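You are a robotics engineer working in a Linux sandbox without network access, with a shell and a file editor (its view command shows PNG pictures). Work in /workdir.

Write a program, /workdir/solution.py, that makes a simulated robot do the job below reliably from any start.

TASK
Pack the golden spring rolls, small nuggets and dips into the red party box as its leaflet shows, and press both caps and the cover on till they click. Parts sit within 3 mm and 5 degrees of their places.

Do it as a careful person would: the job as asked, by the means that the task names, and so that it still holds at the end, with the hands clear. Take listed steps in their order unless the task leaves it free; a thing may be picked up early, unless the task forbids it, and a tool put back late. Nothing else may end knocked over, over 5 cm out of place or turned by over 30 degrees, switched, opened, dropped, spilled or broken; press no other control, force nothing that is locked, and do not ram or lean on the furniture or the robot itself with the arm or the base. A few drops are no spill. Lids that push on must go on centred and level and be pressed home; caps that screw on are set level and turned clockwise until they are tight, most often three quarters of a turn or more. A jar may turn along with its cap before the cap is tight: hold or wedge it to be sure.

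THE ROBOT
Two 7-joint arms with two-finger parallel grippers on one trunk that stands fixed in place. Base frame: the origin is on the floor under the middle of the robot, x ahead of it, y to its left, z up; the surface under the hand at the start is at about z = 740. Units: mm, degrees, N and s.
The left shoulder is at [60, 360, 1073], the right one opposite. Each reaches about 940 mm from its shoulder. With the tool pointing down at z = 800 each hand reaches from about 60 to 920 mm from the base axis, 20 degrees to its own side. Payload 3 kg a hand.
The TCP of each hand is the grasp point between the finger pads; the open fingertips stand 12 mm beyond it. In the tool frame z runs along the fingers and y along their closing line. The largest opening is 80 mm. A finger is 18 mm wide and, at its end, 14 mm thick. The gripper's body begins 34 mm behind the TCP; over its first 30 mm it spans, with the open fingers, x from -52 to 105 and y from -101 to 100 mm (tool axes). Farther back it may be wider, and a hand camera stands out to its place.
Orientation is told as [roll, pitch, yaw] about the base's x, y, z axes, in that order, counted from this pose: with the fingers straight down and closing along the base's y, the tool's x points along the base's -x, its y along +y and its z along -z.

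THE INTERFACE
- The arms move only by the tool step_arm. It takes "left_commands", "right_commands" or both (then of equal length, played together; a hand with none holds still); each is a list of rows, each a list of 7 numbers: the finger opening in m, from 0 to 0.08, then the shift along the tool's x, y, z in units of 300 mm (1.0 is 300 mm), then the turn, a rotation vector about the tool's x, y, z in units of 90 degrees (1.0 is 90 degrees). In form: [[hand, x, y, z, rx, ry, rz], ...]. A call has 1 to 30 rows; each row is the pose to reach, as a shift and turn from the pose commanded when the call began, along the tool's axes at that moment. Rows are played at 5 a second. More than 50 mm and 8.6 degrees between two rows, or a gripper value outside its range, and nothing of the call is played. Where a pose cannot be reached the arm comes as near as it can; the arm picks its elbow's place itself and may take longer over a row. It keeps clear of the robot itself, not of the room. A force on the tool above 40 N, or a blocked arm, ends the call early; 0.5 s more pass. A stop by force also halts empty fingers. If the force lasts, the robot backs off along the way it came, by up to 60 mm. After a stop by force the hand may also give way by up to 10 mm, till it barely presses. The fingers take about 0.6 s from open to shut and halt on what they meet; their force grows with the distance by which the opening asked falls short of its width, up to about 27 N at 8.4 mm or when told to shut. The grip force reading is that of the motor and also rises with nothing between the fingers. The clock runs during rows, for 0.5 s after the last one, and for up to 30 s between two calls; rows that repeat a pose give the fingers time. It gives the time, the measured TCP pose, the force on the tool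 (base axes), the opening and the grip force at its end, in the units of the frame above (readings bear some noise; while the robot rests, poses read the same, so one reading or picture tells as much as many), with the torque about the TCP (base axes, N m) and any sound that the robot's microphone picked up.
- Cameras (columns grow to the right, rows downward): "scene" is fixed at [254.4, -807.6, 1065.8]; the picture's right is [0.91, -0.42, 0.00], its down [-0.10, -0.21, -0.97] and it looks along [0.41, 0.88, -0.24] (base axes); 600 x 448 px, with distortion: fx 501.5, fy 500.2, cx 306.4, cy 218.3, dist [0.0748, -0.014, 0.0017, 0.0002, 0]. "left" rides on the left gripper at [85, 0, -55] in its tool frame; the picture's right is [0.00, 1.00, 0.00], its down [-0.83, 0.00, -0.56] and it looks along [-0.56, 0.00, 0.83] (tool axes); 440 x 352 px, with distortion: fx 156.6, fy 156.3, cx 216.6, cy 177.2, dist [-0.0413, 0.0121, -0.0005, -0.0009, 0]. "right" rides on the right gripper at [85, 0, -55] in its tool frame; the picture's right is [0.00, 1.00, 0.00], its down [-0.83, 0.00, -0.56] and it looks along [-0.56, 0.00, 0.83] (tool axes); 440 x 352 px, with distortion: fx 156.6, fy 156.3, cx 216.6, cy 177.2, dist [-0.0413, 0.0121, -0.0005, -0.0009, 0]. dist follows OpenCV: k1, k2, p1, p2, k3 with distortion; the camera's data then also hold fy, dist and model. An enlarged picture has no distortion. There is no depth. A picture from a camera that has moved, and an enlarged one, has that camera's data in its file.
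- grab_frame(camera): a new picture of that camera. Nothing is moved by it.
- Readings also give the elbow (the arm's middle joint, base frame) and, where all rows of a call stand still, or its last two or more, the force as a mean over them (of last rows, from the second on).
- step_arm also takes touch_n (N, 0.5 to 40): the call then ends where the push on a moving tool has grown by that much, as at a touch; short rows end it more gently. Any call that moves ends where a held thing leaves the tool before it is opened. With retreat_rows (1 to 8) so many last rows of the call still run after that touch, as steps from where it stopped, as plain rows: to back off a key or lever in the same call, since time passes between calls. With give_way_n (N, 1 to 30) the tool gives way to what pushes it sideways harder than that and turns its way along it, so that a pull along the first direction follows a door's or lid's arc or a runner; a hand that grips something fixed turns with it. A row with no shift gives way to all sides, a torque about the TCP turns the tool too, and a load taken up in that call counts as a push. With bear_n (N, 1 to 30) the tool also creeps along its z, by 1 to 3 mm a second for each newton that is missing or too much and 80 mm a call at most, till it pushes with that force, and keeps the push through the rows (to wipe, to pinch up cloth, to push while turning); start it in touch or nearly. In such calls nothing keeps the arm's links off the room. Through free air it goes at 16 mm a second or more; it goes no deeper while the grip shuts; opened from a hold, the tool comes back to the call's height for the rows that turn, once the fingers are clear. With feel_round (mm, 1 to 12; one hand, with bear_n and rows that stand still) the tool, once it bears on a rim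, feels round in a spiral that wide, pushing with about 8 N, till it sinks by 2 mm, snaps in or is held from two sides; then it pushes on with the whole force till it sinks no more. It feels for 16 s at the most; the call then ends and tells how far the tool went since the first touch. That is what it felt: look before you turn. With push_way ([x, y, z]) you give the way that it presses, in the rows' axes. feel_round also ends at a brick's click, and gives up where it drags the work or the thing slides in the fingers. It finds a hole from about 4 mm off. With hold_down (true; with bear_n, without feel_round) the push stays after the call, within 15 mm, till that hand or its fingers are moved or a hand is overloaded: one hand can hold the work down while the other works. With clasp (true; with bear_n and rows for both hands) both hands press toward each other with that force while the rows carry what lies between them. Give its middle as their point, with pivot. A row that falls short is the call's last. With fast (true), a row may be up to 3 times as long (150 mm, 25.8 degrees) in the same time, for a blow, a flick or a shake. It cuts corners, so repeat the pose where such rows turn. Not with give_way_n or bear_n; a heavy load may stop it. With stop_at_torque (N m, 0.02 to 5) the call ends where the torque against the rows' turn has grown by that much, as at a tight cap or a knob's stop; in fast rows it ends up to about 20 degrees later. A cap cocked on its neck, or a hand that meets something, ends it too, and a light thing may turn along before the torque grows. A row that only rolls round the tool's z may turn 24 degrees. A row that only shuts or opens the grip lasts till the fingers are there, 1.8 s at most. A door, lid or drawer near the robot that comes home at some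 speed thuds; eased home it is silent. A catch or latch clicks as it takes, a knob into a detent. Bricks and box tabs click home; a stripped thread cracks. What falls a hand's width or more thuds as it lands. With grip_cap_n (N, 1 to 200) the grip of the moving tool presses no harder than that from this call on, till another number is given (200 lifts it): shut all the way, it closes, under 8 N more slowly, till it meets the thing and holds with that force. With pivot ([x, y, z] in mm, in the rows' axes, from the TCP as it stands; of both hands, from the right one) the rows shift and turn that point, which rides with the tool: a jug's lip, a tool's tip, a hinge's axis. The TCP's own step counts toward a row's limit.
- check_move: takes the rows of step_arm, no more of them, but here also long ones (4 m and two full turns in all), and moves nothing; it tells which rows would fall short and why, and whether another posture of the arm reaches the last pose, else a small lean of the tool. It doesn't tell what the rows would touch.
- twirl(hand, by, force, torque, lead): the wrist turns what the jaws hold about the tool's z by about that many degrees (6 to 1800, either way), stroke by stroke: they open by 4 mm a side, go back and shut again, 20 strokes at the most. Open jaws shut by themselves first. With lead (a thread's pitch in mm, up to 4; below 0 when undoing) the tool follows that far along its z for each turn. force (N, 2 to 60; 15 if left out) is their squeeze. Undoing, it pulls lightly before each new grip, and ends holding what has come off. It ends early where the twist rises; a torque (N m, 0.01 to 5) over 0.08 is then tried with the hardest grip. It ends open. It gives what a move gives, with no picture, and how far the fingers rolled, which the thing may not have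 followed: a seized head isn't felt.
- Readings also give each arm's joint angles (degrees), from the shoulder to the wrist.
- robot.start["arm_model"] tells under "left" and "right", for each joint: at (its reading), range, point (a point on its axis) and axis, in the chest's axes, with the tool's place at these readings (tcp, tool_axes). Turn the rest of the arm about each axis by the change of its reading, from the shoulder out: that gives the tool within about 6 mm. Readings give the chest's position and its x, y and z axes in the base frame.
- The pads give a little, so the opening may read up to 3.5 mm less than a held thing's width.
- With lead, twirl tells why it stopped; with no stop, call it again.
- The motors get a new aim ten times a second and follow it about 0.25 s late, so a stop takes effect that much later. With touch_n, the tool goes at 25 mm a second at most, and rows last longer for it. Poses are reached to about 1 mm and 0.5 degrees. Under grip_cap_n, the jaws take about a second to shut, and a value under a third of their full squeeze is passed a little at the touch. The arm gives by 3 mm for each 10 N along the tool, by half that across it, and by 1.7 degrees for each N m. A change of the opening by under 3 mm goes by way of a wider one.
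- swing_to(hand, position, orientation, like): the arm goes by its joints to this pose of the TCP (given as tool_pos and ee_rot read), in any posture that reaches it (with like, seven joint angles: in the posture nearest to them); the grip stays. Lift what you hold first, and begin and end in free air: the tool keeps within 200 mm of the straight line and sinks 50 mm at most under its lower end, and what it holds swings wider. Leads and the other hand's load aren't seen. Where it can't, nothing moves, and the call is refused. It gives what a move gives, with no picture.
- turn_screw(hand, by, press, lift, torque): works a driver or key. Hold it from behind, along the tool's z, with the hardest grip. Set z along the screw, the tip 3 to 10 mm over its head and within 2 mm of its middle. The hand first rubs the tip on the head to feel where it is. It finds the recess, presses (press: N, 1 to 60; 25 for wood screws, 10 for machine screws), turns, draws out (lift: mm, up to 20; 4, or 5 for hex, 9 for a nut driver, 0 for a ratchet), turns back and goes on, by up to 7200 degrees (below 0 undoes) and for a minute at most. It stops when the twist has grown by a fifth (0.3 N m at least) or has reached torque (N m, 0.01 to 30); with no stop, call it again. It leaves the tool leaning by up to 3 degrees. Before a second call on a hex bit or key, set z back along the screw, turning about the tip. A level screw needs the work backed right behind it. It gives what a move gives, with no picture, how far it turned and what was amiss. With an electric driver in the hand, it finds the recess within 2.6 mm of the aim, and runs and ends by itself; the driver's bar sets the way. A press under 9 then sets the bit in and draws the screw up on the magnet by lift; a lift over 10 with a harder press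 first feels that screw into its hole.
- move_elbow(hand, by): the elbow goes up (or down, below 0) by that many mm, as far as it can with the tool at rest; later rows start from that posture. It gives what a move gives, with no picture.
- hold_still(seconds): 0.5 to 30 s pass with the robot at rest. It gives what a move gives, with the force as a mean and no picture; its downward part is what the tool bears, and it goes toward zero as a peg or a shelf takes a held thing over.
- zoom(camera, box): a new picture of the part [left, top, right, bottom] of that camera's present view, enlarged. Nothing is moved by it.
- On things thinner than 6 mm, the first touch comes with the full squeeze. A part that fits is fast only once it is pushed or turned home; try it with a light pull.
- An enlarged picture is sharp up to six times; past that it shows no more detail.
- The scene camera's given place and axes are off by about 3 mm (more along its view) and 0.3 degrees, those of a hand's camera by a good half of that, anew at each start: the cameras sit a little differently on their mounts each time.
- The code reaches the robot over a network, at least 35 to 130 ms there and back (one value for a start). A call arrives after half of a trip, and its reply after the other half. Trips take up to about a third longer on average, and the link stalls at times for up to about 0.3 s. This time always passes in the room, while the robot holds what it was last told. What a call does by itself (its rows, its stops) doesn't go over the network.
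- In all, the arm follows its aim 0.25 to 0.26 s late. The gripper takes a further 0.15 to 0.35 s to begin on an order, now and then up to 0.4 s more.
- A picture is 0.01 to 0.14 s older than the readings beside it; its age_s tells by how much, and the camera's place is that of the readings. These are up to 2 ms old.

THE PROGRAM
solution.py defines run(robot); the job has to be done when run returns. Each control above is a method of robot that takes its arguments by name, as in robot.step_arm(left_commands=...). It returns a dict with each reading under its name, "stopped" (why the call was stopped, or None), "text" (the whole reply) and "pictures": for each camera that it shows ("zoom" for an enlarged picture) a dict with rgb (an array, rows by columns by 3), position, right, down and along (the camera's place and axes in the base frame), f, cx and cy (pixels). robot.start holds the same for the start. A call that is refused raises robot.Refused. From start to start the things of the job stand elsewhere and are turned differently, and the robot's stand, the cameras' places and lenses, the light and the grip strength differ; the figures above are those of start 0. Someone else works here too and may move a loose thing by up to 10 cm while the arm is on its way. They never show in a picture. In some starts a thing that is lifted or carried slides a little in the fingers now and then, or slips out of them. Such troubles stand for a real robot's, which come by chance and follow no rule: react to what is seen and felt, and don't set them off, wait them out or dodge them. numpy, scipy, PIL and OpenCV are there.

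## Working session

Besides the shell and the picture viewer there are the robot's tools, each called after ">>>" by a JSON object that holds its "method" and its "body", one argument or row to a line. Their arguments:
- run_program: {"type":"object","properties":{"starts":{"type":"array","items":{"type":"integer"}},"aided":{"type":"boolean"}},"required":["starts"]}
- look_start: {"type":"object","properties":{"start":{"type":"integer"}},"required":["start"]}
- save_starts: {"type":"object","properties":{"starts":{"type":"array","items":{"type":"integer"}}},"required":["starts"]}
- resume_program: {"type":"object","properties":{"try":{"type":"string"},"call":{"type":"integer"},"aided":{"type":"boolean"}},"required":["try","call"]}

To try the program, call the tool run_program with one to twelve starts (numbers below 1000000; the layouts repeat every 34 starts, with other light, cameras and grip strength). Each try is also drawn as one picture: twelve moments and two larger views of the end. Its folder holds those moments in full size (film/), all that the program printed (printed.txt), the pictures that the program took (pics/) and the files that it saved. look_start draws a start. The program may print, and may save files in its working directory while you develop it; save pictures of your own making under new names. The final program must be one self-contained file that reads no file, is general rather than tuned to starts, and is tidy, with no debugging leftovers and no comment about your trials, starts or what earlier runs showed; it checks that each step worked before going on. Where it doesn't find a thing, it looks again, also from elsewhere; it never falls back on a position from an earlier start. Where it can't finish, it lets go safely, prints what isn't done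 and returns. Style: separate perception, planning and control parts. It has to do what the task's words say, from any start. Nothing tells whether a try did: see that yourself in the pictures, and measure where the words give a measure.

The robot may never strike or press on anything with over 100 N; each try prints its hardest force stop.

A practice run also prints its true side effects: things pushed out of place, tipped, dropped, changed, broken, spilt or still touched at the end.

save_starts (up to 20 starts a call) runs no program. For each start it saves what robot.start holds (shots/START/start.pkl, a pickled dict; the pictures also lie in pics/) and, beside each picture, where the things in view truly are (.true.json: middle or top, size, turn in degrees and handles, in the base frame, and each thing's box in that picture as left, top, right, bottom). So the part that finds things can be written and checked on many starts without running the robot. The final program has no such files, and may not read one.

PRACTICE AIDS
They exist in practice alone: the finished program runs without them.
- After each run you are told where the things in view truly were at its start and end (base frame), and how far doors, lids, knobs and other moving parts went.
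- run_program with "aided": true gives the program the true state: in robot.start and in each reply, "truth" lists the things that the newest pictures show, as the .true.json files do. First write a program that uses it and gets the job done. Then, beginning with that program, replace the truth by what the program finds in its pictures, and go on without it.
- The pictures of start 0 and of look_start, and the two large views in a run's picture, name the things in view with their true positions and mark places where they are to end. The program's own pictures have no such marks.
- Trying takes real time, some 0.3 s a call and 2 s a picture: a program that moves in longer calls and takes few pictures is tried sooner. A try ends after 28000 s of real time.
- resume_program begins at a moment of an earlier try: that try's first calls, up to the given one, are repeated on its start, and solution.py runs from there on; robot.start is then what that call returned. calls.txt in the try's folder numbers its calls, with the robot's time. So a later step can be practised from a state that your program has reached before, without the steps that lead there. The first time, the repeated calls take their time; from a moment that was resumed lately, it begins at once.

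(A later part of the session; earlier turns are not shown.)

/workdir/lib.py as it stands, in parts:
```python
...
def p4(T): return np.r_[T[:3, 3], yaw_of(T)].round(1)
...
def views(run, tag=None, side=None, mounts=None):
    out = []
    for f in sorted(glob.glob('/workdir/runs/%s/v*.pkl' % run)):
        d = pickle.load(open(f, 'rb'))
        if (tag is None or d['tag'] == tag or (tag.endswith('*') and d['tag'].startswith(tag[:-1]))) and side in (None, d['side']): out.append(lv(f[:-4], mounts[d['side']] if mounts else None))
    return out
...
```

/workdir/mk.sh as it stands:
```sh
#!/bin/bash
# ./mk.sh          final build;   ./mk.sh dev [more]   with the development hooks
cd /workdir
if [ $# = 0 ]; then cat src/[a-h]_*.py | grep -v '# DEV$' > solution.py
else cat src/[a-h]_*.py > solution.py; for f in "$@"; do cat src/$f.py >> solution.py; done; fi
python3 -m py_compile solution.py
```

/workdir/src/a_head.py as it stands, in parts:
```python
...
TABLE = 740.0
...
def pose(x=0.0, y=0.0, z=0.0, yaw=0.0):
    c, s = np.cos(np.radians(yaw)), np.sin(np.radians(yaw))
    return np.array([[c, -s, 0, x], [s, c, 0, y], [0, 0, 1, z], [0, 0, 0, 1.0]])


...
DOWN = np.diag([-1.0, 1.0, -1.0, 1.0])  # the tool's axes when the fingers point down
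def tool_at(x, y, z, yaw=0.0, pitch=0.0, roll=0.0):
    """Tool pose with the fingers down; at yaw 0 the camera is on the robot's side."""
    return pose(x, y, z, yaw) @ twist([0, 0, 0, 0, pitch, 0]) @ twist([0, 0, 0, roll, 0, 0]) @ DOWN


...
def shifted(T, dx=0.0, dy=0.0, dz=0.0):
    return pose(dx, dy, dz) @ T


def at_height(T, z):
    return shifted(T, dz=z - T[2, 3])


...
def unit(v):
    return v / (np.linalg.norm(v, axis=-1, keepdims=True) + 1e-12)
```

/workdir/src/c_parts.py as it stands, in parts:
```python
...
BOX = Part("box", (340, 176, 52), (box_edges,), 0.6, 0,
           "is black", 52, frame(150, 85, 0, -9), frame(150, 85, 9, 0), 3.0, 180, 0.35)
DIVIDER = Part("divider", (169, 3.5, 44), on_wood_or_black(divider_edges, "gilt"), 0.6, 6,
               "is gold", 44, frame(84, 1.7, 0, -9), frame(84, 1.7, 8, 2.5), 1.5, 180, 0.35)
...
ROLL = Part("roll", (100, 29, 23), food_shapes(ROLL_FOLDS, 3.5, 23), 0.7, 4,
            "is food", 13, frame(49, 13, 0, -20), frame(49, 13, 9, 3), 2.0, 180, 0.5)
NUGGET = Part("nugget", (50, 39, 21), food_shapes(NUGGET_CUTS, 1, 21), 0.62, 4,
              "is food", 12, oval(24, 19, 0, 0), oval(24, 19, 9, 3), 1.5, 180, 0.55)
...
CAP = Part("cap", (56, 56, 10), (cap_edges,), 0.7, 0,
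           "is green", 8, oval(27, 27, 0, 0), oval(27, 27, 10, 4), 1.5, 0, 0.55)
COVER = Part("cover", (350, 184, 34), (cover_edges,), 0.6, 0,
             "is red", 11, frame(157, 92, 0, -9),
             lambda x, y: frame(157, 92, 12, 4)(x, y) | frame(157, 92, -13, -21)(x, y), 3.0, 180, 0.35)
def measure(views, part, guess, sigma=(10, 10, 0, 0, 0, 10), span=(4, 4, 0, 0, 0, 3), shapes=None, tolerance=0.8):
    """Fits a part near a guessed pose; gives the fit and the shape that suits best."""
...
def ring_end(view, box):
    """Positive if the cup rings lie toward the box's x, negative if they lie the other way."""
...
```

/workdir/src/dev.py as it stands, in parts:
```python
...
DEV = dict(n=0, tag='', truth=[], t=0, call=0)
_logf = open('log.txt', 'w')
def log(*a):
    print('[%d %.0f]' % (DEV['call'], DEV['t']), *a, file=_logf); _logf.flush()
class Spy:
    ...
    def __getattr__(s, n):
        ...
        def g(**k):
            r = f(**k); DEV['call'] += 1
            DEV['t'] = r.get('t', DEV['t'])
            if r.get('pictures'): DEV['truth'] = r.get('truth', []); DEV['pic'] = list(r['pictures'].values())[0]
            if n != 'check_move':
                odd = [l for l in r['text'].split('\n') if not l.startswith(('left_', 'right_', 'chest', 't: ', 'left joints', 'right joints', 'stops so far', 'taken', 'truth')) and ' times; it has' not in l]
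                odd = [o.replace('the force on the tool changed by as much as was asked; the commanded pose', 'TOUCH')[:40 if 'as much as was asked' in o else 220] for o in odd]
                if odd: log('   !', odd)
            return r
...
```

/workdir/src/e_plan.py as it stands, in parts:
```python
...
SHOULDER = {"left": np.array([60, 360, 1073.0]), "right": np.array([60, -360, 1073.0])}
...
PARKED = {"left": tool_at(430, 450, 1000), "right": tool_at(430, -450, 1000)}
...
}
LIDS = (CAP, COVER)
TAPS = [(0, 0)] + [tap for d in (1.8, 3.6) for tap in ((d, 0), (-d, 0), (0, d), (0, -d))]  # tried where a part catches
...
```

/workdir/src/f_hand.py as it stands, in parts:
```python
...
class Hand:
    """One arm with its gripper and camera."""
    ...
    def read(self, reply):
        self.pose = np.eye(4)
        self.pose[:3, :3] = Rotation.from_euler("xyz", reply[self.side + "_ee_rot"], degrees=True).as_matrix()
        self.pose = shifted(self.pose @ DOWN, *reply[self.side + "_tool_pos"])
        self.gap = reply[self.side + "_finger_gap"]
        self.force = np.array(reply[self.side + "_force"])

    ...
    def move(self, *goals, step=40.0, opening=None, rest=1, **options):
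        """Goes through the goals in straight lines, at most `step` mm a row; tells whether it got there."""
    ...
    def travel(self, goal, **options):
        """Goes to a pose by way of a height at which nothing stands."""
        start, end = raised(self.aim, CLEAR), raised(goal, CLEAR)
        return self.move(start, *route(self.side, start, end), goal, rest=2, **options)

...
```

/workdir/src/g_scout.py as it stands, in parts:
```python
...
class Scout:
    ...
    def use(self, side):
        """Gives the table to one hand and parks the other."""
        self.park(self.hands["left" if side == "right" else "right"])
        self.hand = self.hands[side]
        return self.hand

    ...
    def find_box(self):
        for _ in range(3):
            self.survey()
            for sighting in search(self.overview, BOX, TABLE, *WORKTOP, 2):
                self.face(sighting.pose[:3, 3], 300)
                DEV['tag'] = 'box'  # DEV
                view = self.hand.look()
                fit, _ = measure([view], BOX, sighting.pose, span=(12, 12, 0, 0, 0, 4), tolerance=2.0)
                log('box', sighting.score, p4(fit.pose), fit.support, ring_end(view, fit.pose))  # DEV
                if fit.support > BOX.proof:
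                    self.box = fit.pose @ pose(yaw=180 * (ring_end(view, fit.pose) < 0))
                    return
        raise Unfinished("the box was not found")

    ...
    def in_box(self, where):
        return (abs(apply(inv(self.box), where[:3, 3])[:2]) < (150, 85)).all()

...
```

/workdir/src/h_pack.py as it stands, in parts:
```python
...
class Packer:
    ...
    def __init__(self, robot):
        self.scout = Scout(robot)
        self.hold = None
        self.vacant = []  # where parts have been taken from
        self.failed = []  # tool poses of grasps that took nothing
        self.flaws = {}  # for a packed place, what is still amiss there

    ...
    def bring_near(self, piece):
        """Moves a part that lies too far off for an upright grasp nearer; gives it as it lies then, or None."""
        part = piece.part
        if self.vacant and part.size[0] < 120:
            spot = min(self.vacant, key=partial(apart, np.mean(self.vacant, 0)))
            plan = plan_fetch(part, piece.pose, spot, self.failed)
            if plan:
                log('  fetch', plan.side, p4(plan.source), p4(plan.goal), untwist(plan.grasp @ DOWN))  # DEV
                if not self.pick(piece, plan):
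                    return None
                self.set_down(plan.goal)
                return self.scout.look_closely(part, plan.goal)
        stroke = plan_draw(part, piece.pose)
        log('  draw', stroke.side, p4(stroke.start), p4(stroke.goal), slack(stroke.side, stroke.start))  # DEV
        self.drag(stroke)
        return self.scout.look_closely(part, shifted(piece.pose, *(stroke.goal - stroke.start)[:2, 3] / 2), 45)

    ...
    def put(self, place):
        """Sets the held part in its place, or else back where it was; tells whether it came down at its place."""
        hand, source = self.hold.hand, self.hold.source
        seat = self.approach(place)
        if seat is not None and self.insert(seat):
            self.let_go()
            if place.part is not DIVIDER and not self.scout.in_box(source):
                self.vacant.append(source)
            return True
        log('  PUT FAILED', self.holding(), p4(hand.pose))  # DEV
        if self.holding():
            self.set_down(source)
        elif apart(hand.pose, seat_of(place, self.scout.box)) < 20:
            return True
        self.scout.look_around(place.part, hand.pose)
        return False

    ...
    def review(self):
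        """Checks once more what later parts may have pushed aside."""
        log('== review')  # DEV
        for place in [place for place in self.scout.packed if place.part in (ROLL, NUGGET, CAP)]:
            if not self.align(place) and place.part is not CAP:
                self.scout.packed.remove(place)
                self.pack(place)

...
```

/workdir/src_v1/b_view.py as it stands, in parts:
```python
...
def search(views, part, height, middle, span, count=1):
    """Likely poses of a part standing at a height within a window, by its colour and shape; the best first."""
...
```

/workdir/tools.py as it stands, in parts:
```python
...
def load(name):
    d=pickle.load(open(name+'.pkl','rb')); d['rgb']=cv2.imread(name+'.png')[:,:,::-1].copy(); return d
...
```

```bash
cd /workdir && sed -n '505,520p' runs/014_start42/calls.txt | cut -c1-250; awk -F'[][ ]' '$2>=488 && $2<=517' runs/014_start42/log.txt | cut -c1-260; echo; awk -F'[][ ]' '$2>=712 && $2<=722' runs/014_start53/log.txt | cut -c1-260; for s in 44 52; do grep -E "mount|\] box" runs/014_start$s/log.txt | cut -c1-200; done; grep -h mount runs/01[34]*/log.txt | awk '{printf "%s %.2f; ", $5, $NF}'; cat ik.py | head -60
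```

```text
505 946.4 s step_arm
506 947.4 s step_arm
507 950.2 s step_arm
508 952.4 s step_arm
509 953.6 s step_arm
510 954.6 s step_arm
511 959.3 s step_arm
512 962.7 s step_arm
513 962.8 s grab_frame
514 965.1 s step_arm
515 965.2 s zoom
516 969.2 s step_arm
517 970.6 s step_arm
518 971.4 s step_arm
519 973.8 s step_arm
520 974.0 s zoom
[490 919]   close cap v101 1.00 [ 859.1 -284.4  739.    -0. ] 1.00 0 T?
[490 919] plan None
[490 919]   fetch right [ 859.1 -284.4  739.  -170. ] [ 666.9 -130.9  744.  -170. ] [ 0.  0. 18.  0. 30.  0.]
[493 927]   over z 739.1 0.16
[493 927]   over v102 [ 858.7 -284.2  740.    -0. ] 1.00 T? alone 1.00 [ 0.3  0.2  0.  -0. ]
[497 934]   descend [-0.2 -0.1 -0.5 -0.1  0.1  0.2] [-0.2  0.5 -0.4]
[498 937]   gap 55.5 [ 0.1 -0.9  0.7]
[507 950]    ! ['stopped in row 11 (right hand): TOUCH no']
[507 950]   descend [-0.9 -0.9 -0.   0.2  0.  -0.3] [-0.5  0.5 -0.5]
[508 952]   let go 59.0 [-0.7  0.1  0.1]
[511 959]    ! ['right hand out of reach, approached as far as the arm can: row 19 (row 19: joint 1 at its end (1 is at the shoulder); short by 2.0 mm and 6.0 degrees)']
[513 963]   around cap [[886.6, -154.9]]
[515 965]   close cap v104 1.00 [ 888.1 -154.   738.9   -0. ] 1.00 0 T?
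[515 965] plan None
[515 965]   draw right [ 870.  -158.5  763.9 -166. ] [ 844.7 -164.8  763.9 -166. ] 44.84969990452839
[516 969]    ! ['right hand out of reach, approached as far as the arm can: row 2 (row 2: joint 1 at its end (1 is at the shoulder); short by 2.0 mm and 4.0 degrees)']

[713 1292]    ! ['stopped in row 8 (right hand): TOUCH now']
[713 1292]   descend [ 0.8  0.6 -0.1  0.1  0.   0.1] [ 0.3  0.7 -0.3]
[715 1294]    ! ['right hand out of reach, approached as far as the arm can: row 2 (row 2: joint 1, 2 at its end (1 is at the shoulder); short by 1.0 mm and 0.0 degrees)']
[715 1294]   drag end [ 2.5 -0.3 -0.1  0.1 -0.1 -0.4] [ 1.5 -1.3  3.2]
[720 1304]   box v135 [-0.2  0.2  0.  -0. ] 0.94 0.94 [0.9 0.7 0.4] T[ 0.5 -0.3  0.   0.1] t0
[721 1304]   CHECK v136 [ 0.8 -1.6  0.   0.8] 0.90 1 T[ 1.1 -1.8 -0.5  1.1] t0
[721 1304]   NUDGE [ 0.8 -1.6  0.   0.8]
[18 29] box 0.6788491010665894 [552.4 121.3 740.  -83.6] 0.527972027972028 1.7893977
[20 32] box 0.3695596754550934 [651.9 467.8 740.    0.1] 0.4195804195804196 0.019884229
[36 62] box 0.6566354632377625 [552.6 121.2 740.  -83.6] 0.6188811188811189 1.7433536
[47 83] mount right 5 [ 1.3 -0.2 -0.9 -0.1  0.2 -0. ] [555.1 116.3 739.9 -83.5] 0.8893838158871566
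[60 108] mount left 6 [-2.4  1.   5.1  0.3 -0.1 -0.1] [554.8 116.2 740.  -83.5] 0.9286592865928659
[18 31] box 0.6893671154975891 [558.7  85.5 740.  -88.1] 0.5594405594405595 1.8709588
[20 35] box 0.38953137397766113 [665.4 468.7 740.    0.7] 0.42657342657342656 0.1372565
[36 66] box 0.7132230997085571 [558.5  90.3 740.  -88.5] 0.6048951048951049 1.9734442
[49 93] mount right 6 [-0.3 -0.3 -1.8 -0.2  0.  -0.2] [560.1  87.3 739.9 -87.9] 0.9675840978593272
[62 119] mount left 6 [-0.6 -0.7  4.7  0.   0.1 -0.2] [560.2  87.2 739.8 -88. ] 0.9548267326732673
6 0.96; 6 0.92; 6 0.91; 6 0.92; 5 0.84; 6 0.93; 6 0.96; 6 0.95; 6 0.94; 6 0.84; 6 0.95; 6 0.98; 5 0.89; 6 0.93; 6 0.94; 6 0.97; 6 0.88; 6 0.97; 6 0.94; 6 0.93; 6 0.97; 6 0.95; 6 0.95; 6 0.95; from lib import *
from scipy.optimize import least_squares
st=pickle.load(open('shots/0/start.pkl','rb'))
AM=st['arm_model']; CH=np.array([0,0,1073.])
def fk(side,q):
    m=AM[side]; T=np.eye(4)
    for ax,p,at,a in zip(m['axis'],m['point'],m['at'],q):
        R=np.eye(4); R[:3,:3]=cv2.Rodrigues(np.array(ax)*np.radians(a-at))[0]; p=np.array(p); R[:3,3]=p-R[:3,:3]@p
        T=T@R
    E=np.eye(4); E[:3,:3]=np.array(m['tool_axes']).T; E[:3,3]=m['tcp']
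    return shifted(T@E,*CH)
def ik(side,G,q0=None):
    m=AM[side]; lo,hi=np.array(m['range']).T
    q0=np.array(m['at']) if q0 is None else q0
    r=least_squares(lambda q:np.r_[untwist(inv(G)@fk(side,q))*[1,1,1,5,5,5],0.002*(q-q0)],np.clip(q0,lo+.1,hi-.1),bounds=(lo,hi))
    return r.x,np.linalg.norm(r.fun[:6])
if __name__=='__main__':
    print(AM['left']['range'])
    az=13
    for yaw in (0,90,150,165,180):
      for lean in (0,15,20,25,30,35,40):
        q=np.array([13,50,0,50,0,100,13-yaw+0.]); best=0
        for r in range(760,920,4):
            x,y=60+r*np.cos(np.radians(az)),-360+r*np.sin(np.radians(az))
            G=pose(x,y,756,az)@twist([0,0,0,0,-lean,0])@pose(yaw=yaw)@DOWN
            q1,e=ik('right',G,q)
            if e<0.5: best=r; q=q1
            elif best: break
        print(yaw,lean,best,q.round())
```

View /workdir/runs/014_start42/film.png

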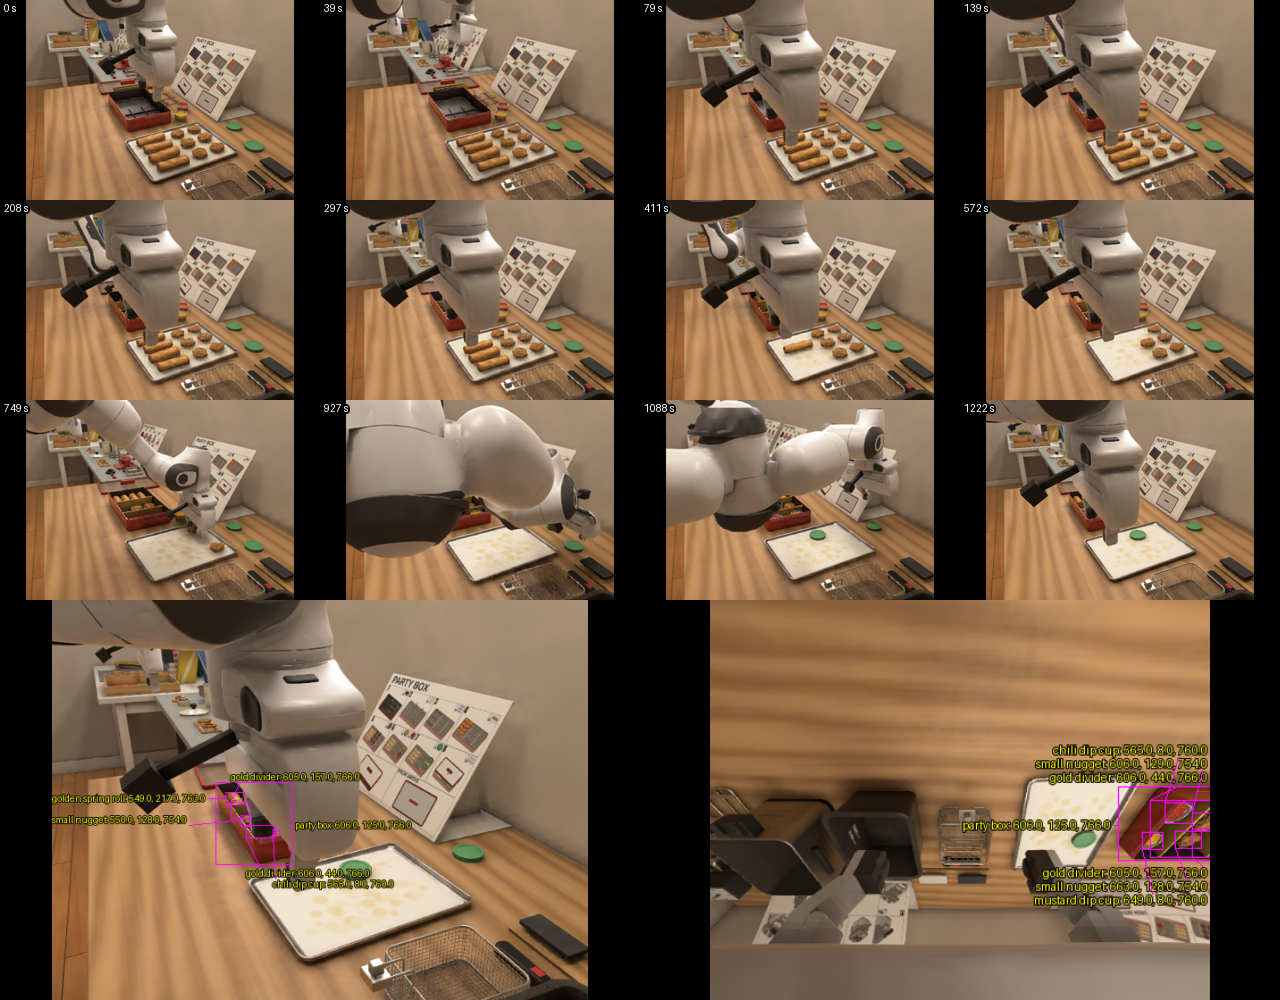

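```bash
cd /workdir && cat > t21.py <<'EOF'
from lib import *
for r in sorted(glob.glob('runs/01[34]*')):
    r=os.path.basename(r)
    for v in views(r,'box'):
        t=[t for t in v.d['truth'] if 'party' in t['name']]
        s=search([v],BOX,TABLE,v.eye[:2],np.array([150,150]))
        if not s: print(r,'none'); continue
        f0,_=measure([v],BOX,s[0].pose,span=(12,12,0,0,0,4),tolerance=2.0)
        f1,_=measure([v],BOX,s[0].pose,(10,10,8,0,0,10),span=(12,12,9,0,0,4),tolerance=2.0)
        f2,_=measure([v],BOX,s[0].pose,(10,10,8,0,0,10),span=(12,12,0,0,0,4),tolerance=2.0)
        print(r,'%.2f | %.2f %.2f %.2f'%(s[0].score,f0.support,f1.support,f2.support),p4(f1.pose),p4(f2.pose),t and t[0]['centre'],'%.2f %.2f'%(ring_end(v,f1.pose),ring_end(v,f2.pose)))
EOF
time python3 t21.py
```

```text
013_start34 0.74 | 1.00 1.00 1.00 [556.3 100.7 739.7 -81.6] [556.3 100.7 739.7 -81.6] [557.0, 101.0, 766.0] 1.35 1.35
013_start37 0.75 | 0.77 1.00 1.00 [577.5  98.8 736.  -90. ] [577.5  98.8 736.  -90. ] [579.0, 99.0, 766.0] 1.96 1.96
013_start39 0.76 | 1.00 1.00 1.00 [574.6 124.4 738.3  85.7] [574.6 124.4 738.3  85.7] [574.0, 125.0, 766.0] -1.64 -1.64
013_start40 0.61 | 0.67 1.00 1.00 [576.1 117.  743.9 -92.2] [576.1 117.  743.9 -92.2] [579.0, 115.0, 766.0] 1.64 1.64
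014_start42 0.76 | 0.75 1.00 1.00 [604.3 125.4 736.8 -89.2] [604.3 125.4 736.8 -89.2] [604.0, 123.0, 766.0] 1.31 1.31
014_start43 0.68 | 0.83 1.00 1.00 [585.9 118.9 743.2 -88.2] [585.9 118.9 743.2 -88.2] [586.0, 119.0, 766.0] 1.48 1.48
014_start44 0.57 | 0.54 1.00 1.00 [553.7 118.7 744.8 -83.6] [553.7 118.7 744.8 -83.6] [555.0, 116.0, 766.0] 1.76 1.76
014_start44 0.36 | 0.42 0.54 0.56 [660.7 471.  730.1  -0.1] [653.2 466.7 743.1  -0. ] [555.0, 116.0, 766.0] -0.17 0.03
014_start44 0.58 | 0.63 1.00 1.00 [553.6 118.9 744.4 -83.6] [553.6 118.9 744.4 -83.6] [555.0, 116.0, 766.0] 1.74 1.74
014_start46 0.76 | 1.00 1.00 1.00 [583.4 112.1 738.9 -82.4] [583.4 112.1 738.9 -82.4] [584.0, 113.0, 766.0] 1.35 1.35
014_start47 0.78 | 1.00 1.00 1.00 [595.  111.1 738.7  86.4] [595.  111.1 738.7  86.4] [596.0, 112.0, 766.0] -1.91 -1.91
014_start50 0.76 | 0.74 1.00 1.00 [574.4  96.9 736.3 -86.1] [574.4  96.9 736.3 -86.1] [573.0, 96.0, 766.0] 2.16 2.16
014_start52 0.62 | 0.57 1.00 1.00 [559.5  87.8 744.3 -88.2] [559.5  87.8 744.3 -88.2] [560.0, 87.0, 766.0] 1.92 1.92
014_start52 0.38 | 0.43 0.58 0.61 [672.8 473.  727.2   0.8] [659.9 465.7 749.1   0.7] [560.0, 87.0, 766.0] -0.03 0.13
014_start52 0.62 | 0.59 1.00 1.00 [559.7  87.8 744.6 -88.2] [559.7  87.8 744.6 -88.2] [560.0, 87.0, 766.0] 1.92 1.92
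014_start53 0.70 | 1.00 1.00 1.00 [563.5 103.5 740.9  86.5] [563.5 103.5 740.9  86.5] [560.0, 106.0, 766.0] -1.66 -1.66
real	2m16.402s
user	1m59.129s
sys	0m16.293s
```

```bash
cd /workdir && python3 - <<'EOF'
p='src/g_scout.py'; s=open(p).read()
s=s.replace("measure([view], BOX, sighting.pose, span=(12, 12, 0, 0, 0, 4), tolerance=2.0)","measure([view], BOX, sighting.pose, (10, 10, 8, 0, 0, 10), (12, 12, 0, 0, 0, 4), tolerance=2.0)")
s=s.replace('''                if fit.support > BOX.proof:
                    self.box = fit.pose @ pose(yaw=180 * (ring_end(view, fit.pose) < 0))''','''                if fit.support > 0.75:
                    self.box = at_height(fit.pose, TABLE) @ pose(yaw=180 * (ring_end(view, fit.pose) < 0))''')
open(p,'w').write(s)
p='src/h_pack.py'; s=open(p).read()
s=s.replace("self.vacant = []  # where parts have been taken from","self.vacant = []  # where on the tray food has been taken from")
s=s.replace('''        if self.vacant and part.size[0] < 120:
            spot = min(self.vacant, key=partial(apart, np.mean(self.vacant, 0)))
''','''        if self.vacant and part is not COVER:
            spot = self.vacant[0] if part in FOOD else pose(*np.median(self.vacant, 0)[:3, 3])
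''')
s=s.replace("if place.part is not DIVIDER and not self.scout.in_box(source):","if place.part in FOOD:")
s=s.replace("if place.part in (ROLL, NUGGET, CAP)]:","if place.part in (*FOOD, CAP)]:")
open(p,'w').write(s)
p='src/e_plan.py'; s=open(p).read()
s=s.replace("LIDS = (CAP, COVER)","FOOD, LIDS = (ROLL, NUGGET), (CAP, COVER)")
open(p,'w').write(s)
p='src/dev.py'; s=open(p).read()
s=s.replace('''            if n != 'check_move':''','''            for sd in ('left', 'right'):
                if sd + '_commands' in k or k.get('hand') == sd:
                    print(DEV['call'], sd, *r[sd + '_joint angles'], *r[sd + '_elbow'], *r[sd + '_tool_pos'], *r[sd + '_ee_rot'], n, file=_jf); _jf.flush()
            if n != 'check_move':''')
s=s.replace("def log(*a):","_jf = open('joints.txt', 'w')\ndef log(*a):")
open(p,'w').write(s)
EOF
./mk.sh dev; python3 - <<'EOF'
import pickle,glob
for k in range(0,20,3):
    st=pickle.load(open('/workdir/shots/%d/start.pkl'%k,'rb')); print(k,st['left_joint angles'],st['right_joint angles'])
print(list(st.keys())); print(st['arm_model']['left'])
EOF
```

```text
0 [16.2, 11.9, 4.1, 111.6, -1.0, 56.6, 20.8] [-2.3, -2.1, 0.3, 134.9, 0.0, 47.2, -2.0]
3 [20.5, -2.0, 4.4, 119.5, 0.2, 62.5, 24.8] [2.1, -10.6, 3.9, 128.2, 0.8, 62.3, 5.5]
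6 [11.4, 6.5, 5.9, 116.9, -0.8, 56.6, 17.7] [2.4, -3.3, 1.4, 124.3, 0.1, 59.0, 3.7]
9 [13.9, -0.2, 5.5, 117.5, 0.0, 62.7, 19.3] [11.3, -21.5, 7.0, 138.6, 2.9, 62.8, 16.5]
12 [14.1, 3.0, 7.5, 119.5, -0.5, 57.5, 21.9] [3.3, -8.3, 4.6, 139.5, 0.9, 48.8, 7.2]
15 [28.4, -3.6, 6.7, 127.4, 0.5, 56.3, 34.9] [-4.9, -3.1, 0.8, 131.0, 0.0, 52.1, -4.2]
18 [20.5, 4.6, 4.8, 121.3, -0.5, 54.1, 25.6] [-1.3, -3.8, 0.6, 136.0, 0.0, 47.8, -0.8]
['stopped', 'text', 't', 'left_tool_pos', 'left_ee_rot', 'left_force', 'left_wrist_torque', 'left_finger_gap', 'left_gripper_force', 'left_joint angles', 'left_elbow', 'right_tool_pos', 'right_ee_rot', 'right_force', 'right_wrist_torque', 'right_finger_gap', 'right_gripper_force', 'right_joint angles', 'right_elbow', 'chest position', 'chest axes', 'pictures', 'arm_model']
{'at': [20.53, 4.58, 4.77, 121.31, -0.47, 54.12, 25.58], 'range': [[-164.0, 164.0], [-99.0, 99.0], [-164.0, 164.0], [6.0, 174.0], [-164.0, 164.0], [-33.0, 179.0], [-209.0, 119.0]], 'point': [[60.0, 360.0, 0.0], [60.0, 360.0, 0.0], [83.6, 351.2, 315.0], [158.0, 316.0, 308.4], [482.6, 161.5, 150.3], [482.6, 161.5, 150.3], [562.0, 123.5, 43.3]], 'axis': [[0.0, 0.0, -1.0], [0.3506, 0.9365, 0.0], [-0.0747, 0.028, -0.9968], [0.427, 0.9042, -0.0066], [-0.7311, 0.3496, 0.5859], [0.4314, 0.9022, 0.0], [-0.0001, 0.0001, 1.0]], 'slides': [False, False, False, False, False, False, False], 'tcp': [562.0, 123.5, -56.7], 'tool_axes': [[-1.0, -0.0004, -0.0001], [-0.0004, 1.0, -0.0001], [0.0001, -0.0001, -1.0]]}
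```

>>> {"method": "run_program", "body": {
  "starts": [42,53],
  "aided": true
}}

```text
start 42: the program ran to its end; ended at 1433 s after 779 calls; force stops 0; side effects: none; picture: runs/015_start42/film.png
truly, at the start (base frame, mm): party box middle [604.0, 123.0, 766.0], turned -89.0 degrees; gold divider middle [640.0, 337.0, 768.0], turned -90.0 degrees; gold divider middle [640.0, 307.0, 768.0], turned -90.0 degrees; roll rack middle [774.0, 206.0, 749.0], turned 2.0 degrees; golden spring roll middle [569.0, -128.0, 755.0], turned 6.0 degrees; golden spring roll middle [575.0, -176.0, 755.0], turned 1.0 degrees; golden spring roll middle [575.0, -224.0, 755.0], turned 5.0 degrees; golden spring roll middle [580.0, -272.0, 755.0], turned 0.0 degrees; small nugget middle [667.0, -130.0, 754.0], turned 11.0 degrees; small nugget middle [671.0, -194.0, 754.0], turned -7.0 degrees; small nugget middle [675.0, -258.0, 754.0], turned 7.0 degrees; small nugget middle [735.0, -126.0, 754.0], turned -3.0 degrees; small nugget middle [739.0, -190.0, 754.0], turned 15.0 degrees; small nugget middle [743.0, -254.0, 754.0], turned 0.0 degrees; chili dip cup middle [785.0, 53.0, 756.0], turned -104.0 degrees; mustard dip cup middle [737.0, -20.0, 756.0], turned -92.0 degrees
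truly, at the end (base frame, mm): party box middle [607.0, 125.0, 766.0], turned -89.0 degrees; gold divider middle [607.0, 157.0, 766.0], turned -89.0 degrees; gold divider middle [609.0, 43.0, 766.0], turned -89.0 degrees; roll rack middle [608.0, 216.0, 753.0], turned 91.0 degrees; golden spring roll middle [588.0, 217.0, 763.0], turned -89.0 degrees; golden spring roll middle [626.0, 217.0, 763.0], turned -89.0 degrees; golden spring roll middle [550.0, 215.0, 763.0], turned -89.0 degrees; small nugget middle [665.0, 128.0, 754.0], turned 0.0 degrees; small nugget middle [666.0, 73.0, 754.0], turned 1.0 degrees; small nugget middle [608.0, 73.0, 754.0], turned 3.0 degrees; small nugget middle [552.0, 126.0, 754.0], turned 1.0 degrees; small nugget middle [608.0, 127.0, 754.0], turned 2.0 degrees; small nugget middle [552.0, 71.0, 754.0], turned 1.0 degrees; chili dip cup middle [568.0, 7.0, 760.0], turned -159.0 degrees; dip cup cap middle [888.0, -154.0, 745.0], turned -100.0 degrees; dip cup cap middle [651.0, 10.0, 775.0], turned -62.0 degrees
Stopped: a cap could not be set in its place
Not done: the cap at (117, -42) in the box is not packed.
Not done: the cover at (0, 0) in the box is not packed.

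start 53: the program ran to its end; ended at 1495 s after 811 calls; force stops 0; side effects: none; picture: runs/015_start53/film.png
truly, at the start (base frame, mm): party box middle [560.0, 106.0, 766.0], turned -94.0 degrees; gold divider middle [644.0, 333.0, 768.0], turned -88.0 degrees; gold divider middle [645.0, 303.0, 768.0], turned -88.0 degrees; roll rack middle [740.0, 187.0, 749.0], turned 5.0 degrees; golden spring roll middle [609.0, -134.0, 755.0], turned 0.0 degrees; golden spring roll middle [610.0, -182.0, 755.0], turned -5.0 degrees; golden spring roll middle [604.0, -230.0, 755.0], turned -1.0 degrees; golden spring roll middle [605.0, -278.0, 755.0], turned -6.0 degrees; small nugget middle [707.0, -147.0, 754.0], turned 5.0 degrees; small nugget middle [703.0, -211.0, 754.0], turned -13.0 degrees; small nugget middle [700.0, -275.0, 754.0], turned 1.0 degrees; small nugget middle [774.0, -151.0, 754.0], turned -9.0 degrees; small nugget middle [771.0, -215.0, 754.0], turned 9.0 degrees; small nugget middle [768.0, -278.0, 754.0], turned -6.0 degrees; chili dip cup middle [785.0, 51.0, 756.0], turned -77.0 degrees; mustard dip cup middle [739.0, -30.0, 756.0], turned -68.0 degrees
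truly, at the end (base frame, mm): party box middle [563.0, 106.0, 766.0], turned -94.0 degrees; gold divider middle [565.0, 138.0, 766.0], turned -94.0 degrees; gold divider middle [559.0, 24.0, 766.0], turned -94.0 degrees; roll rack middle [569.0, 196.0, 753.0], turned 86.0 degrees; golden spring roll middle [550.0, 197.0, 763.0], turned -93.0 degrees; golden spring roll middle [512.0, 200.0, 763.0], turned -94.0 degrees; golden spring roll middle [626.0, 193.0, 763.0], turned -94.0 degrees; golden spring roll middle [588.0, 195.0, 763.0], turned -94.0 degrees; small nugget middle [563.0, 108.0, 754.0], turned -4.0 degrees; small nugget middle [559.0, 53.0, 754.0], turned -4.0 degrees; small nugget middle [617.0, 49.0, 754.0], turned -3.0 degrees; small nugget middle [506.0, 112.0, 754.0], turned -4.0 degrees; small nugget middle [620.0, 104.0, 754.0], turned -4.0 degrees; small nugget middle [504.0, 58.0, 754.0], turned -2.0 degrees; dip cup cap middle [598.0, -13.0, 775.0], turned -56.0 degrees; dip cup cap middle [512.0, -7.0, 775.0], turned -21.0 degrees
```

```bash
cd /workdir && python3 - <<'EOF'
import numpy as np
try:
    import matplotlib; matplotlib.use('Agg'); import matplotlib.pyplot as plt; HAVE=True
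except Exception as e: HAVE=False; print(e)
np.set_printoptions(precision=0,suppress=True,linewidth=200)
for s in (42,53):
  for side in ('left','right'):
    R=np.array([[float(x) for x in l.split() if x[0] not in 'lrsm'] for l in open('runs/015_start%d/joints.txt'%s) if side in l])
    print(s,side,len(R))
    last=None
    for r in R:
        if last is None or abs(r[3]-last[3])>18: print('  ',int(r[0]),r[1:8],r[8:11],r[11:14],r[14:17]); last=r
EOF
```

```text
No module named 'matplotlib'
42 left 230
   3 [  1. -24. -15. 154.  -8.  50.  -8.] [   3.  380. 1396.] [ 430.  450. 1000.] [0. 0. 0.]
   11 [20. 25.  5. 99.  6. 75. 22.] [ 254.  283. 1327.] [592.  99. 960.] [ 0. 20. -0.]
   19 [  2. -24. -16. 154.  -9.  50.  -7.] [   1.  386. 1393.] [430. 449. 999.] [0. 0. 0.]
   33 [ 20.  20.   2. 100.   5.  74.  20.] [ 234.  291. 1344.] [604. 122. 999.] [ 0. 15.  0.]
   154 [-11.  31.  26. 112. -20.  42. -62.] [ 293.  370. 1306.] [660. 216. 861.] [ -0.   0. -89.]
   176 [-13. -24.  -1. 155.  -0.  49. -13.] [  10.  351. 1395.] [430. 450. 999.] [0. 0. 0.]
   180 [ 37.  62.  20.  58. -19.  63.  62.] [ 293.  147. 1153.] [ 576. -224.  840.] [0. 0. 6.]
   189 [-23.  30.  38. 119. -29.  40. -57.] [ 276.  399. 1316.] [625. 218. 862.] [  0.   0. -90.]
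   202 [ -5.  34.  19. 117. -19.  32.  26.] [ 301.  357. 1293.] [633. 219. 802.] [-0.  0. -1.]
   291 [-33.  28.  47. 127. -34.  38. -51.] [ 260.  416. 1324.] [586. 216. 859.] [  0.   0. -90.]
   307 [-35. -25.  21. 154.  12.  50. -23.] [  24.  299. 1394.] [430. 449. 999.] [-0. -0.  0.]
   454 [-14.  40.  41.  99. -18.  69.  34.] [ 318.  367. 1271.] [610. 129. 876.] [ 0. 20.  0.]
42 right 390
   4 [  6.  17.   5. 110.   2.  72.  10.] [ 231. -334. 1349.] [ 590. -250.  959.] [-0. 20.  0.]
   28 [ 28.  48.  24.  68. -28.  79. -35.] [ 296. -197. 1225.] [605. 105. 930.] [ 0. 15. 90.]
   32 [ -7. -24.  -7. 154.  -4.  50. -11.] [   3. -361. 1395.] [ 430. -450. 1001.] [-0.  0.  0.]
   227 [ -20.   20.   29.  131.  -21.   31. -134.] [ 237. -384. 1348.] [ 587. -273.  860.] [  0.   2. 158.]
   253 [ -7. -24.  -7. 155.  -4.  49. -11.] [   5. -362. 1392.] [ 430. -450. 1000.] [-0. -0.  0.]
   392 [ 15. -27. -29. 155. -17.  51.  -1.] [  -8. -422. 1388.] [ 428. -450.  998.] [ 0. -0. -0.]
   453 [ 34. -35. -48. 153. -31.  56.  10.] [ -18. -487. 1362.] [ 430. -451. 1002.] [-0.  0.  0.]
   480 [ 54.  55. -30.  67.  35.  83.  21.] [ 270. -145. 1195.] [611.  73. 875.] [ 0. 20.  0.]
   520 [ 41. -39. -54. 152. -37.  60.  15.] [ -22. -517. 1347.] [ 430. -450. 1001.] [-0.  0. -0.]
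   547 [ 152.  -60. -130.   78.  -53.   56.   31.] [ 355. -448. 1185.] [ 819. -284.  878.] [ -0. -10.   0.]
   585 [ 164.  -70. -110.   87.  -68.   72.    7.] [ 374. -371. 1156.] [649.  10. 860.] [ 0.  0. 57.]
   599 [164. -89. -90.  80. -88.  93.  23.] [ 385. -372. 1079.] [664.  10. 874.] [ 0.  2. 40.]
   600 [ 67. -83. -68. 148. -68.  95.  38.] [  13. -676. 1147.] [ 429. -450. 1002.] [0. 0. 0.]
   605 [ 164.  -85. -100.   54.  -86.   77.   38.] [ 387. -373. 1088.] [ 847. -155.  877.] [ -0. -10.   0.]
   779 [ 68. -82. -68. 148. -67.  95.  38.] [  14. -676. 1149.] [ 430. -449. 1002.] [-0.  0.  0.]
53 left 245
   3 [ -4. -24. -10. 154.  -5.  49.  -9.] [   4.  368. 1396.] [431. 448. 999.] [0. 0. 0.]
   11 [16. 25.  9. 99.  4. 75. 23.] [ 254.  288. 1327.] [591.  99. 960.] [ 0. 20.  0.]
   19 [ -3. -24. -11. 155.  -6.  49.  -9.] [   5.  372. 1394.] [429. 449. 998.] [ 0.  0. -0.]
   33 [ 15.  14.  10. 109.   4.  70.  24.] [ 208.  303. 1358.] [ 562.  105. 1000.] [ 0. 15.  0.]
   124 [ -6. -24.  -8. 155.  -4.  49. -10.] [   5.  366. 1393.] [429. 450. 999.] [0. 0. 0.]
   244 [ 32.  50.  14.  78. -13.  53.  48.] [ 301.  188. 1211.] [ 608. -132.  839.] [-0. -0. -1.]
   255 [-15.  18.  32. 134. -18.  32. -62.] [ 229.  360. 1352.] [547. 199. 859.] [  0.   0. -93.]
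   268 [-17. -24.   4. 155.   2.  49. -15.] [  11.  339. 1396.] [429. 450. 999.] [-0. -0.  0.]
   395 [ 4. 38. 22. 94. -6. 68. 27.] [ 315.  315. 1277.] [622. 106. 874.] [-0. 20.  0.]
   620 [-15. -23.   2. 154.   0.  49. -14.] [  15.  346. 1392.] [433. 451. 998.] [ 0.  0. -0.]
   798 [  1.  23.  25. 124. -16.  36. -56.] [ 253.  322. 1335.] [562. 106. 862.] [  0.  -0. -94.]
   811 [ -8. -24.  -5. 155.  -3.  49. -11.] [   7.  359. 1395.] [ 429.  449. 1000.] [0. 0. 0.]
53 right 405
   4 [  4.  18.   7. 110.   2.  72.  10.] [ 230. -338. 1351.] [ 591. -250.  959.] [ 0. 20.  0.]
   28 [ 23.  39.  28.  85. -29.  73. -31.] [ 283. -225. 1271.] [563.  84. 929.] [ 0. 15. 90.]
   32 [-10. -24.  -3. 154.  -2.  49. -12.] [  10. -354. 1398.] [ 431. -449. 1000.] [ 0.  0. -0.]
   127 [ -22.   26.   35.  124.  -27.   36. -132.] [ 262. -391. 1328.] [ 610. -230.  860.] [ -0.   2. 164.]
   151 [-10. -24.  -4. 155.  -2.  49. -12.] [   8. -360. 1395.] [ 430. -450. 1001.] [ 0. -0. -0.]
   169 [ -24.   23.   32.  126.  -24.   34. -134.] [ 251. -395. 1334.] [ 611. -279.  862.] [  0.   2. 159.]
   190 [ -9. -24.  -5. 155.  -2.  49. -12.] [   8. -360. 1396.] [ 429. -449.  998.] [ 0. -0.  0.]
   197 [ -18.   29.   36.  120.  -29.   38. -123.] [ 273. -378. 1315.] [ 614. -182.  859.] [ -0.   2. 161.]
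   225 [-11. -23.  -3. 154.  -2.  49. -13.] [  13. -355. 1395.] [ 434. -453. 1001.] [0. 0. 0.]
   368 [ 14. -26. -28. 154. -16.  51.  -1.] [  -1. -415. 1390.] [ 431. -449. 1000.] [ 0.  0. -0.]
   373 [ 46.  46.  -4.  93.   4.  41. -46.] [ 261. -161. 1235.] [564. 107. 793.] [ 0.  0. 87.]
   381 [ 16. -27. -30. 155. -17.  51.  -0.] [  -6. -420. 1388.] [ 427. -449.  998.] [-0.  0.  0.]
   386 [ 47.  46.  -4.  93.   5.  41. -46.] [ 257. -155. 1232.] [563. 108. 792.] [ 0.  0. 86.]
   394 [ 15. -27. -30. 154. -17.  51.  -0.] [  -8. -420. 1390.] [ 428. -449.  997.] [ 0.  0. -0.]
   431 [ 40.  51. -10.  69.  19.  79.  26.] [ 295. -179. 1207.] [620.  54. 875.] [ 0. 20.  0.]
   512 [ 26. -31. -41. 154. -25.  53.   6.] [ -14. -456. 1376.] [ 426. -448.  997.] [ 0.  0. -0.]
   543 [  26.   55.  -14.   75.  -17.   29. -124.] [ 341. -240. 1189.] [ 851. -153.  863.] [ -0.  31. 158.]
   550 [   7.   51.    5.   89.  -32.    0. -154.] [ 354. -314. 1207.] [ 835. -158.  858.] [  -0.   40. -166.]
   551 [ 26.  63. -20.  52.  20.  68. -28.] [ 357. -248. 1149.] [ 822. -153.  869.] [ 0. -0. 36.]
   555 [  11.   53.    2.   88.  -19.   10. -160.] [ 356. -295. 1199.] [ 820. -161.  814.] [   0.   30. -170.]
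   574 [ 36.  54. -34.  74.  24.  73. -28.] [ 328. -224. 1201.] [ 744. -214.  860.] [ 0. 13. 29.]
   606 [ 38. -38. -52. 153. -34.  58.  13.] [ -21. -504. 1352.] [ 428. -449. 1001.] [ 0.  0. -0.]
   623 [  28.   56.  -26.   80.    4.   21. -144.] [ 347. -254. 1185.] [ 869. -265.  864.] [  0.  32. 158.]
   624 [   6.   64.    0.   79.   -6.   -3. -174.] [ 377. -327. 1136.] [ 873. -267.  779.] [   0.   40. -173.]
   635 [ 25.  62. -34.  58.  34.  66. -35.] [ 363. -268. 1159.] [ 839. -267.  870.] [ 0. -2. 28.]
   639 [   6.   51.    2.   92.    8.    7. -191.] [ 358. -331. 1204.] [ 828. -274.  813.] [  -0.   30. -170.]
   659 [ 44.  61. -50.  72.  39.  78. -34.] [ 321. -192. 1176.] [ 744. -214.  860.] [ 0. 13. 29.]
   688 [ 116.   36. -129.  153.   33.   57.  -39.] [  56. -202. 1359.] [ 429. -449.  999.] [0. 0. 0.]
   732 [ 66.  60. -36.  79.  39.  54. -65.] [ 228.  -99. 1171.] [617. 105. 790.] [ 0. -0. 86.]
   743 [ 118.   34. -131.  153.   30.   55.  -37.] [  54. -215. 1366.] [ 433. -450.  998.] [-0.  0. -0.]
```

```bash
cd /workdir && cat > swiv.py <<'EOF'
from lib import *
np.set_printoptions(precision=0,suppress=True,linewidth=220)
for f in sorted(glob.glob('runs/%s*/joints.txt'%sys.argv[1])):
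  for side in ('left','right'):
    R=np.array([[float(x) for x in l.split() if x[0] not in 'lrsm'] for l in open(f) if side in l])
    out=[]
    for r in R:
        T=np.eye(4); T[:3,:3]=Rotation.from_euler('xyz',r[14:17],degrees=True).as_matrix(); T=shifted(T@DOWN,*r[11:14])
        w=T[:3,3]-207*T[:3,2]-SHOULDER[side]; e=r[8:11]-SHOULDER[side]; a=unit(w); e=e-(e@a)*a; up=unit(np.array([0,0,1.])-a[2]*a)
        out.append(np.degrees(np.arctan2(np.cross(a,up)@e,up@e)))
    out=np.array(out)
    print(f[5:16],side,'swivel max %.0f'%abs(out).max(),'min elbow z %.0f'%R[:,10].min(),'max |q1| %.0f |q3| %.0f'%(abs(R[:,1]).max(),abs(R[:,3]).max()))
    if len(sys.argv)>2: print(' '.join('%d:%.0f'%(c,s) for c,s in zip(R[::8,0],out[::8])))
EOF
python3 swiv.py 015 v
```

```text
015_start42 left swivel max 37 min elbow z 1089 max |q1| 45 |q3| 49
3:-6 35:-1 50:2 58:2 67:-0 79:2 87:-0 96:-0 108:-13 117:-1 127:-1 137:-5 149:-10 158:-18 168:-6 182:-22 191:-22 199:-16 209:-11 219:-11 260:-10 270:-9 283:-25 293:-26 301:-26 371:11 523:-34 532:-35 541:-35
015_start42 right swivel max 95 min elbow z 1066 max |q1| 164 |q3| 130
4:1 30:4 228:14 237:17 246:18 280:4 316:6 324:5 333:7 347:-3 355:-3 364:1 378:-5 387:-4 401:-14 409:-13 418:-13 426:-12 440:-22 449:-17 463:-32 471:-31 480:-25 490:-14 502:-33 511:-23 547:47 557:69 565:56 575:54 583:53 592:73 600:79 614:89 624:89 636:94 646:91 656:91 667:94 677:87 687:90 699:90 709:92 719:82 730:88 740:91 752:94 762:95 772:91
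015_start53 left swivel max 21 min elbow z 1094 max |q1| 33 |q3| 35
3:-4 35:-4 50:0 58:-4 67:-6 79:0 88:-3 100:-14 108:-15 117:-2 156:-3 166:-4 233:-3 247:-12 255:-11 264:-11 347:2 515:-19 523:-20 532:-20 608:-16 616:-16 696:-7 706:-7 714:-6 744:-10 766:-14 774:-14 788:-4 796:-5 805:-14
015_start53 right swivel max 47 min elbow z 1103 max |q1| 118 |q3| 131
4:2 30:2 133:22 142:22 150:20 175:20 184:19 197:19 206:24 215:20 223:20 274:6 282:6 291:8 299:7 311:12 325:-0 334:1 342:1 356:-5 365:-3 377:-3 389:-4 403:-16 411:-17 420:-12 428:-12 440:-18 448:-10 459:-17 469:-9 478:-10 490:-12 499:-6 507:-12 547:12 557:9 565:-1 573:3 583:-29 592:-20 600:-20 625:2 633:1 643:-1 651:-1 659:-44 669:-44 678:-24 688:-28 739:-34
```

```bash
cd /workdir && cat > src/exp3.py <<'EOF'

def run(robot):
    robot = Spy(robot)
    h = Hand(robot, 'right')
    def show(tag, r):
        h.read(r); print(tag, r['t'], r['stopped'], r['right_joint angles'], r['right_elbow'], p4(h.pose), [l for l in r['text'].split('\n') if not l.startswith(('left_', 'right_', 'chest', 't: '))][:3])
    for T in (tool_at(611, 73, 875, 0, 20), tool_at(640, -200, 860, 0), tool_at(600, 100, 860, 90), tool_at(835, -158, 860, -170, 30), PARKED['right']):
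        h.travel(T)
        show('still', robot.hold_still(seconds=0.5))
        show('down', robot.move_elbow(hand='right', by=-25))
        show('up', robot.move_elbow(hand='right', by=200))
        h.move(rest=1); print('   ', p4(h.pose))
    show('flip', robot.swing_to(hand='right', position=[430, -450, 1000], orientation=[0, 0, 0], like=[116, 36, -129, 153, 33, 57, -39]))
    show('back', robot.swing_to(hand='right', position=[430, -450, 1000], orientation=[0, 0, 0], like=[-13, -24, 0, 154, 0, 49, -13]))
    show('same', robot.swing_to(hand='right', position=[430, -450, 1000], orientation=[0, 0, 0], like=[-13, -24, 0, 154, 0, 49, -13]))
    show('down', robot.move_elbow(hand='right', by=-30))
    show('back', robot.swing_to(hand='right', position=[430, -450, 1000], orientation=[0, 0, 0], like=[-13, -24, 0, 154, 0, 49, -13]))
    h.move(rest=1); print('   ', p4(h.pose))
EOF
./mk.sh dev exp3
```

```text
(no output)
```

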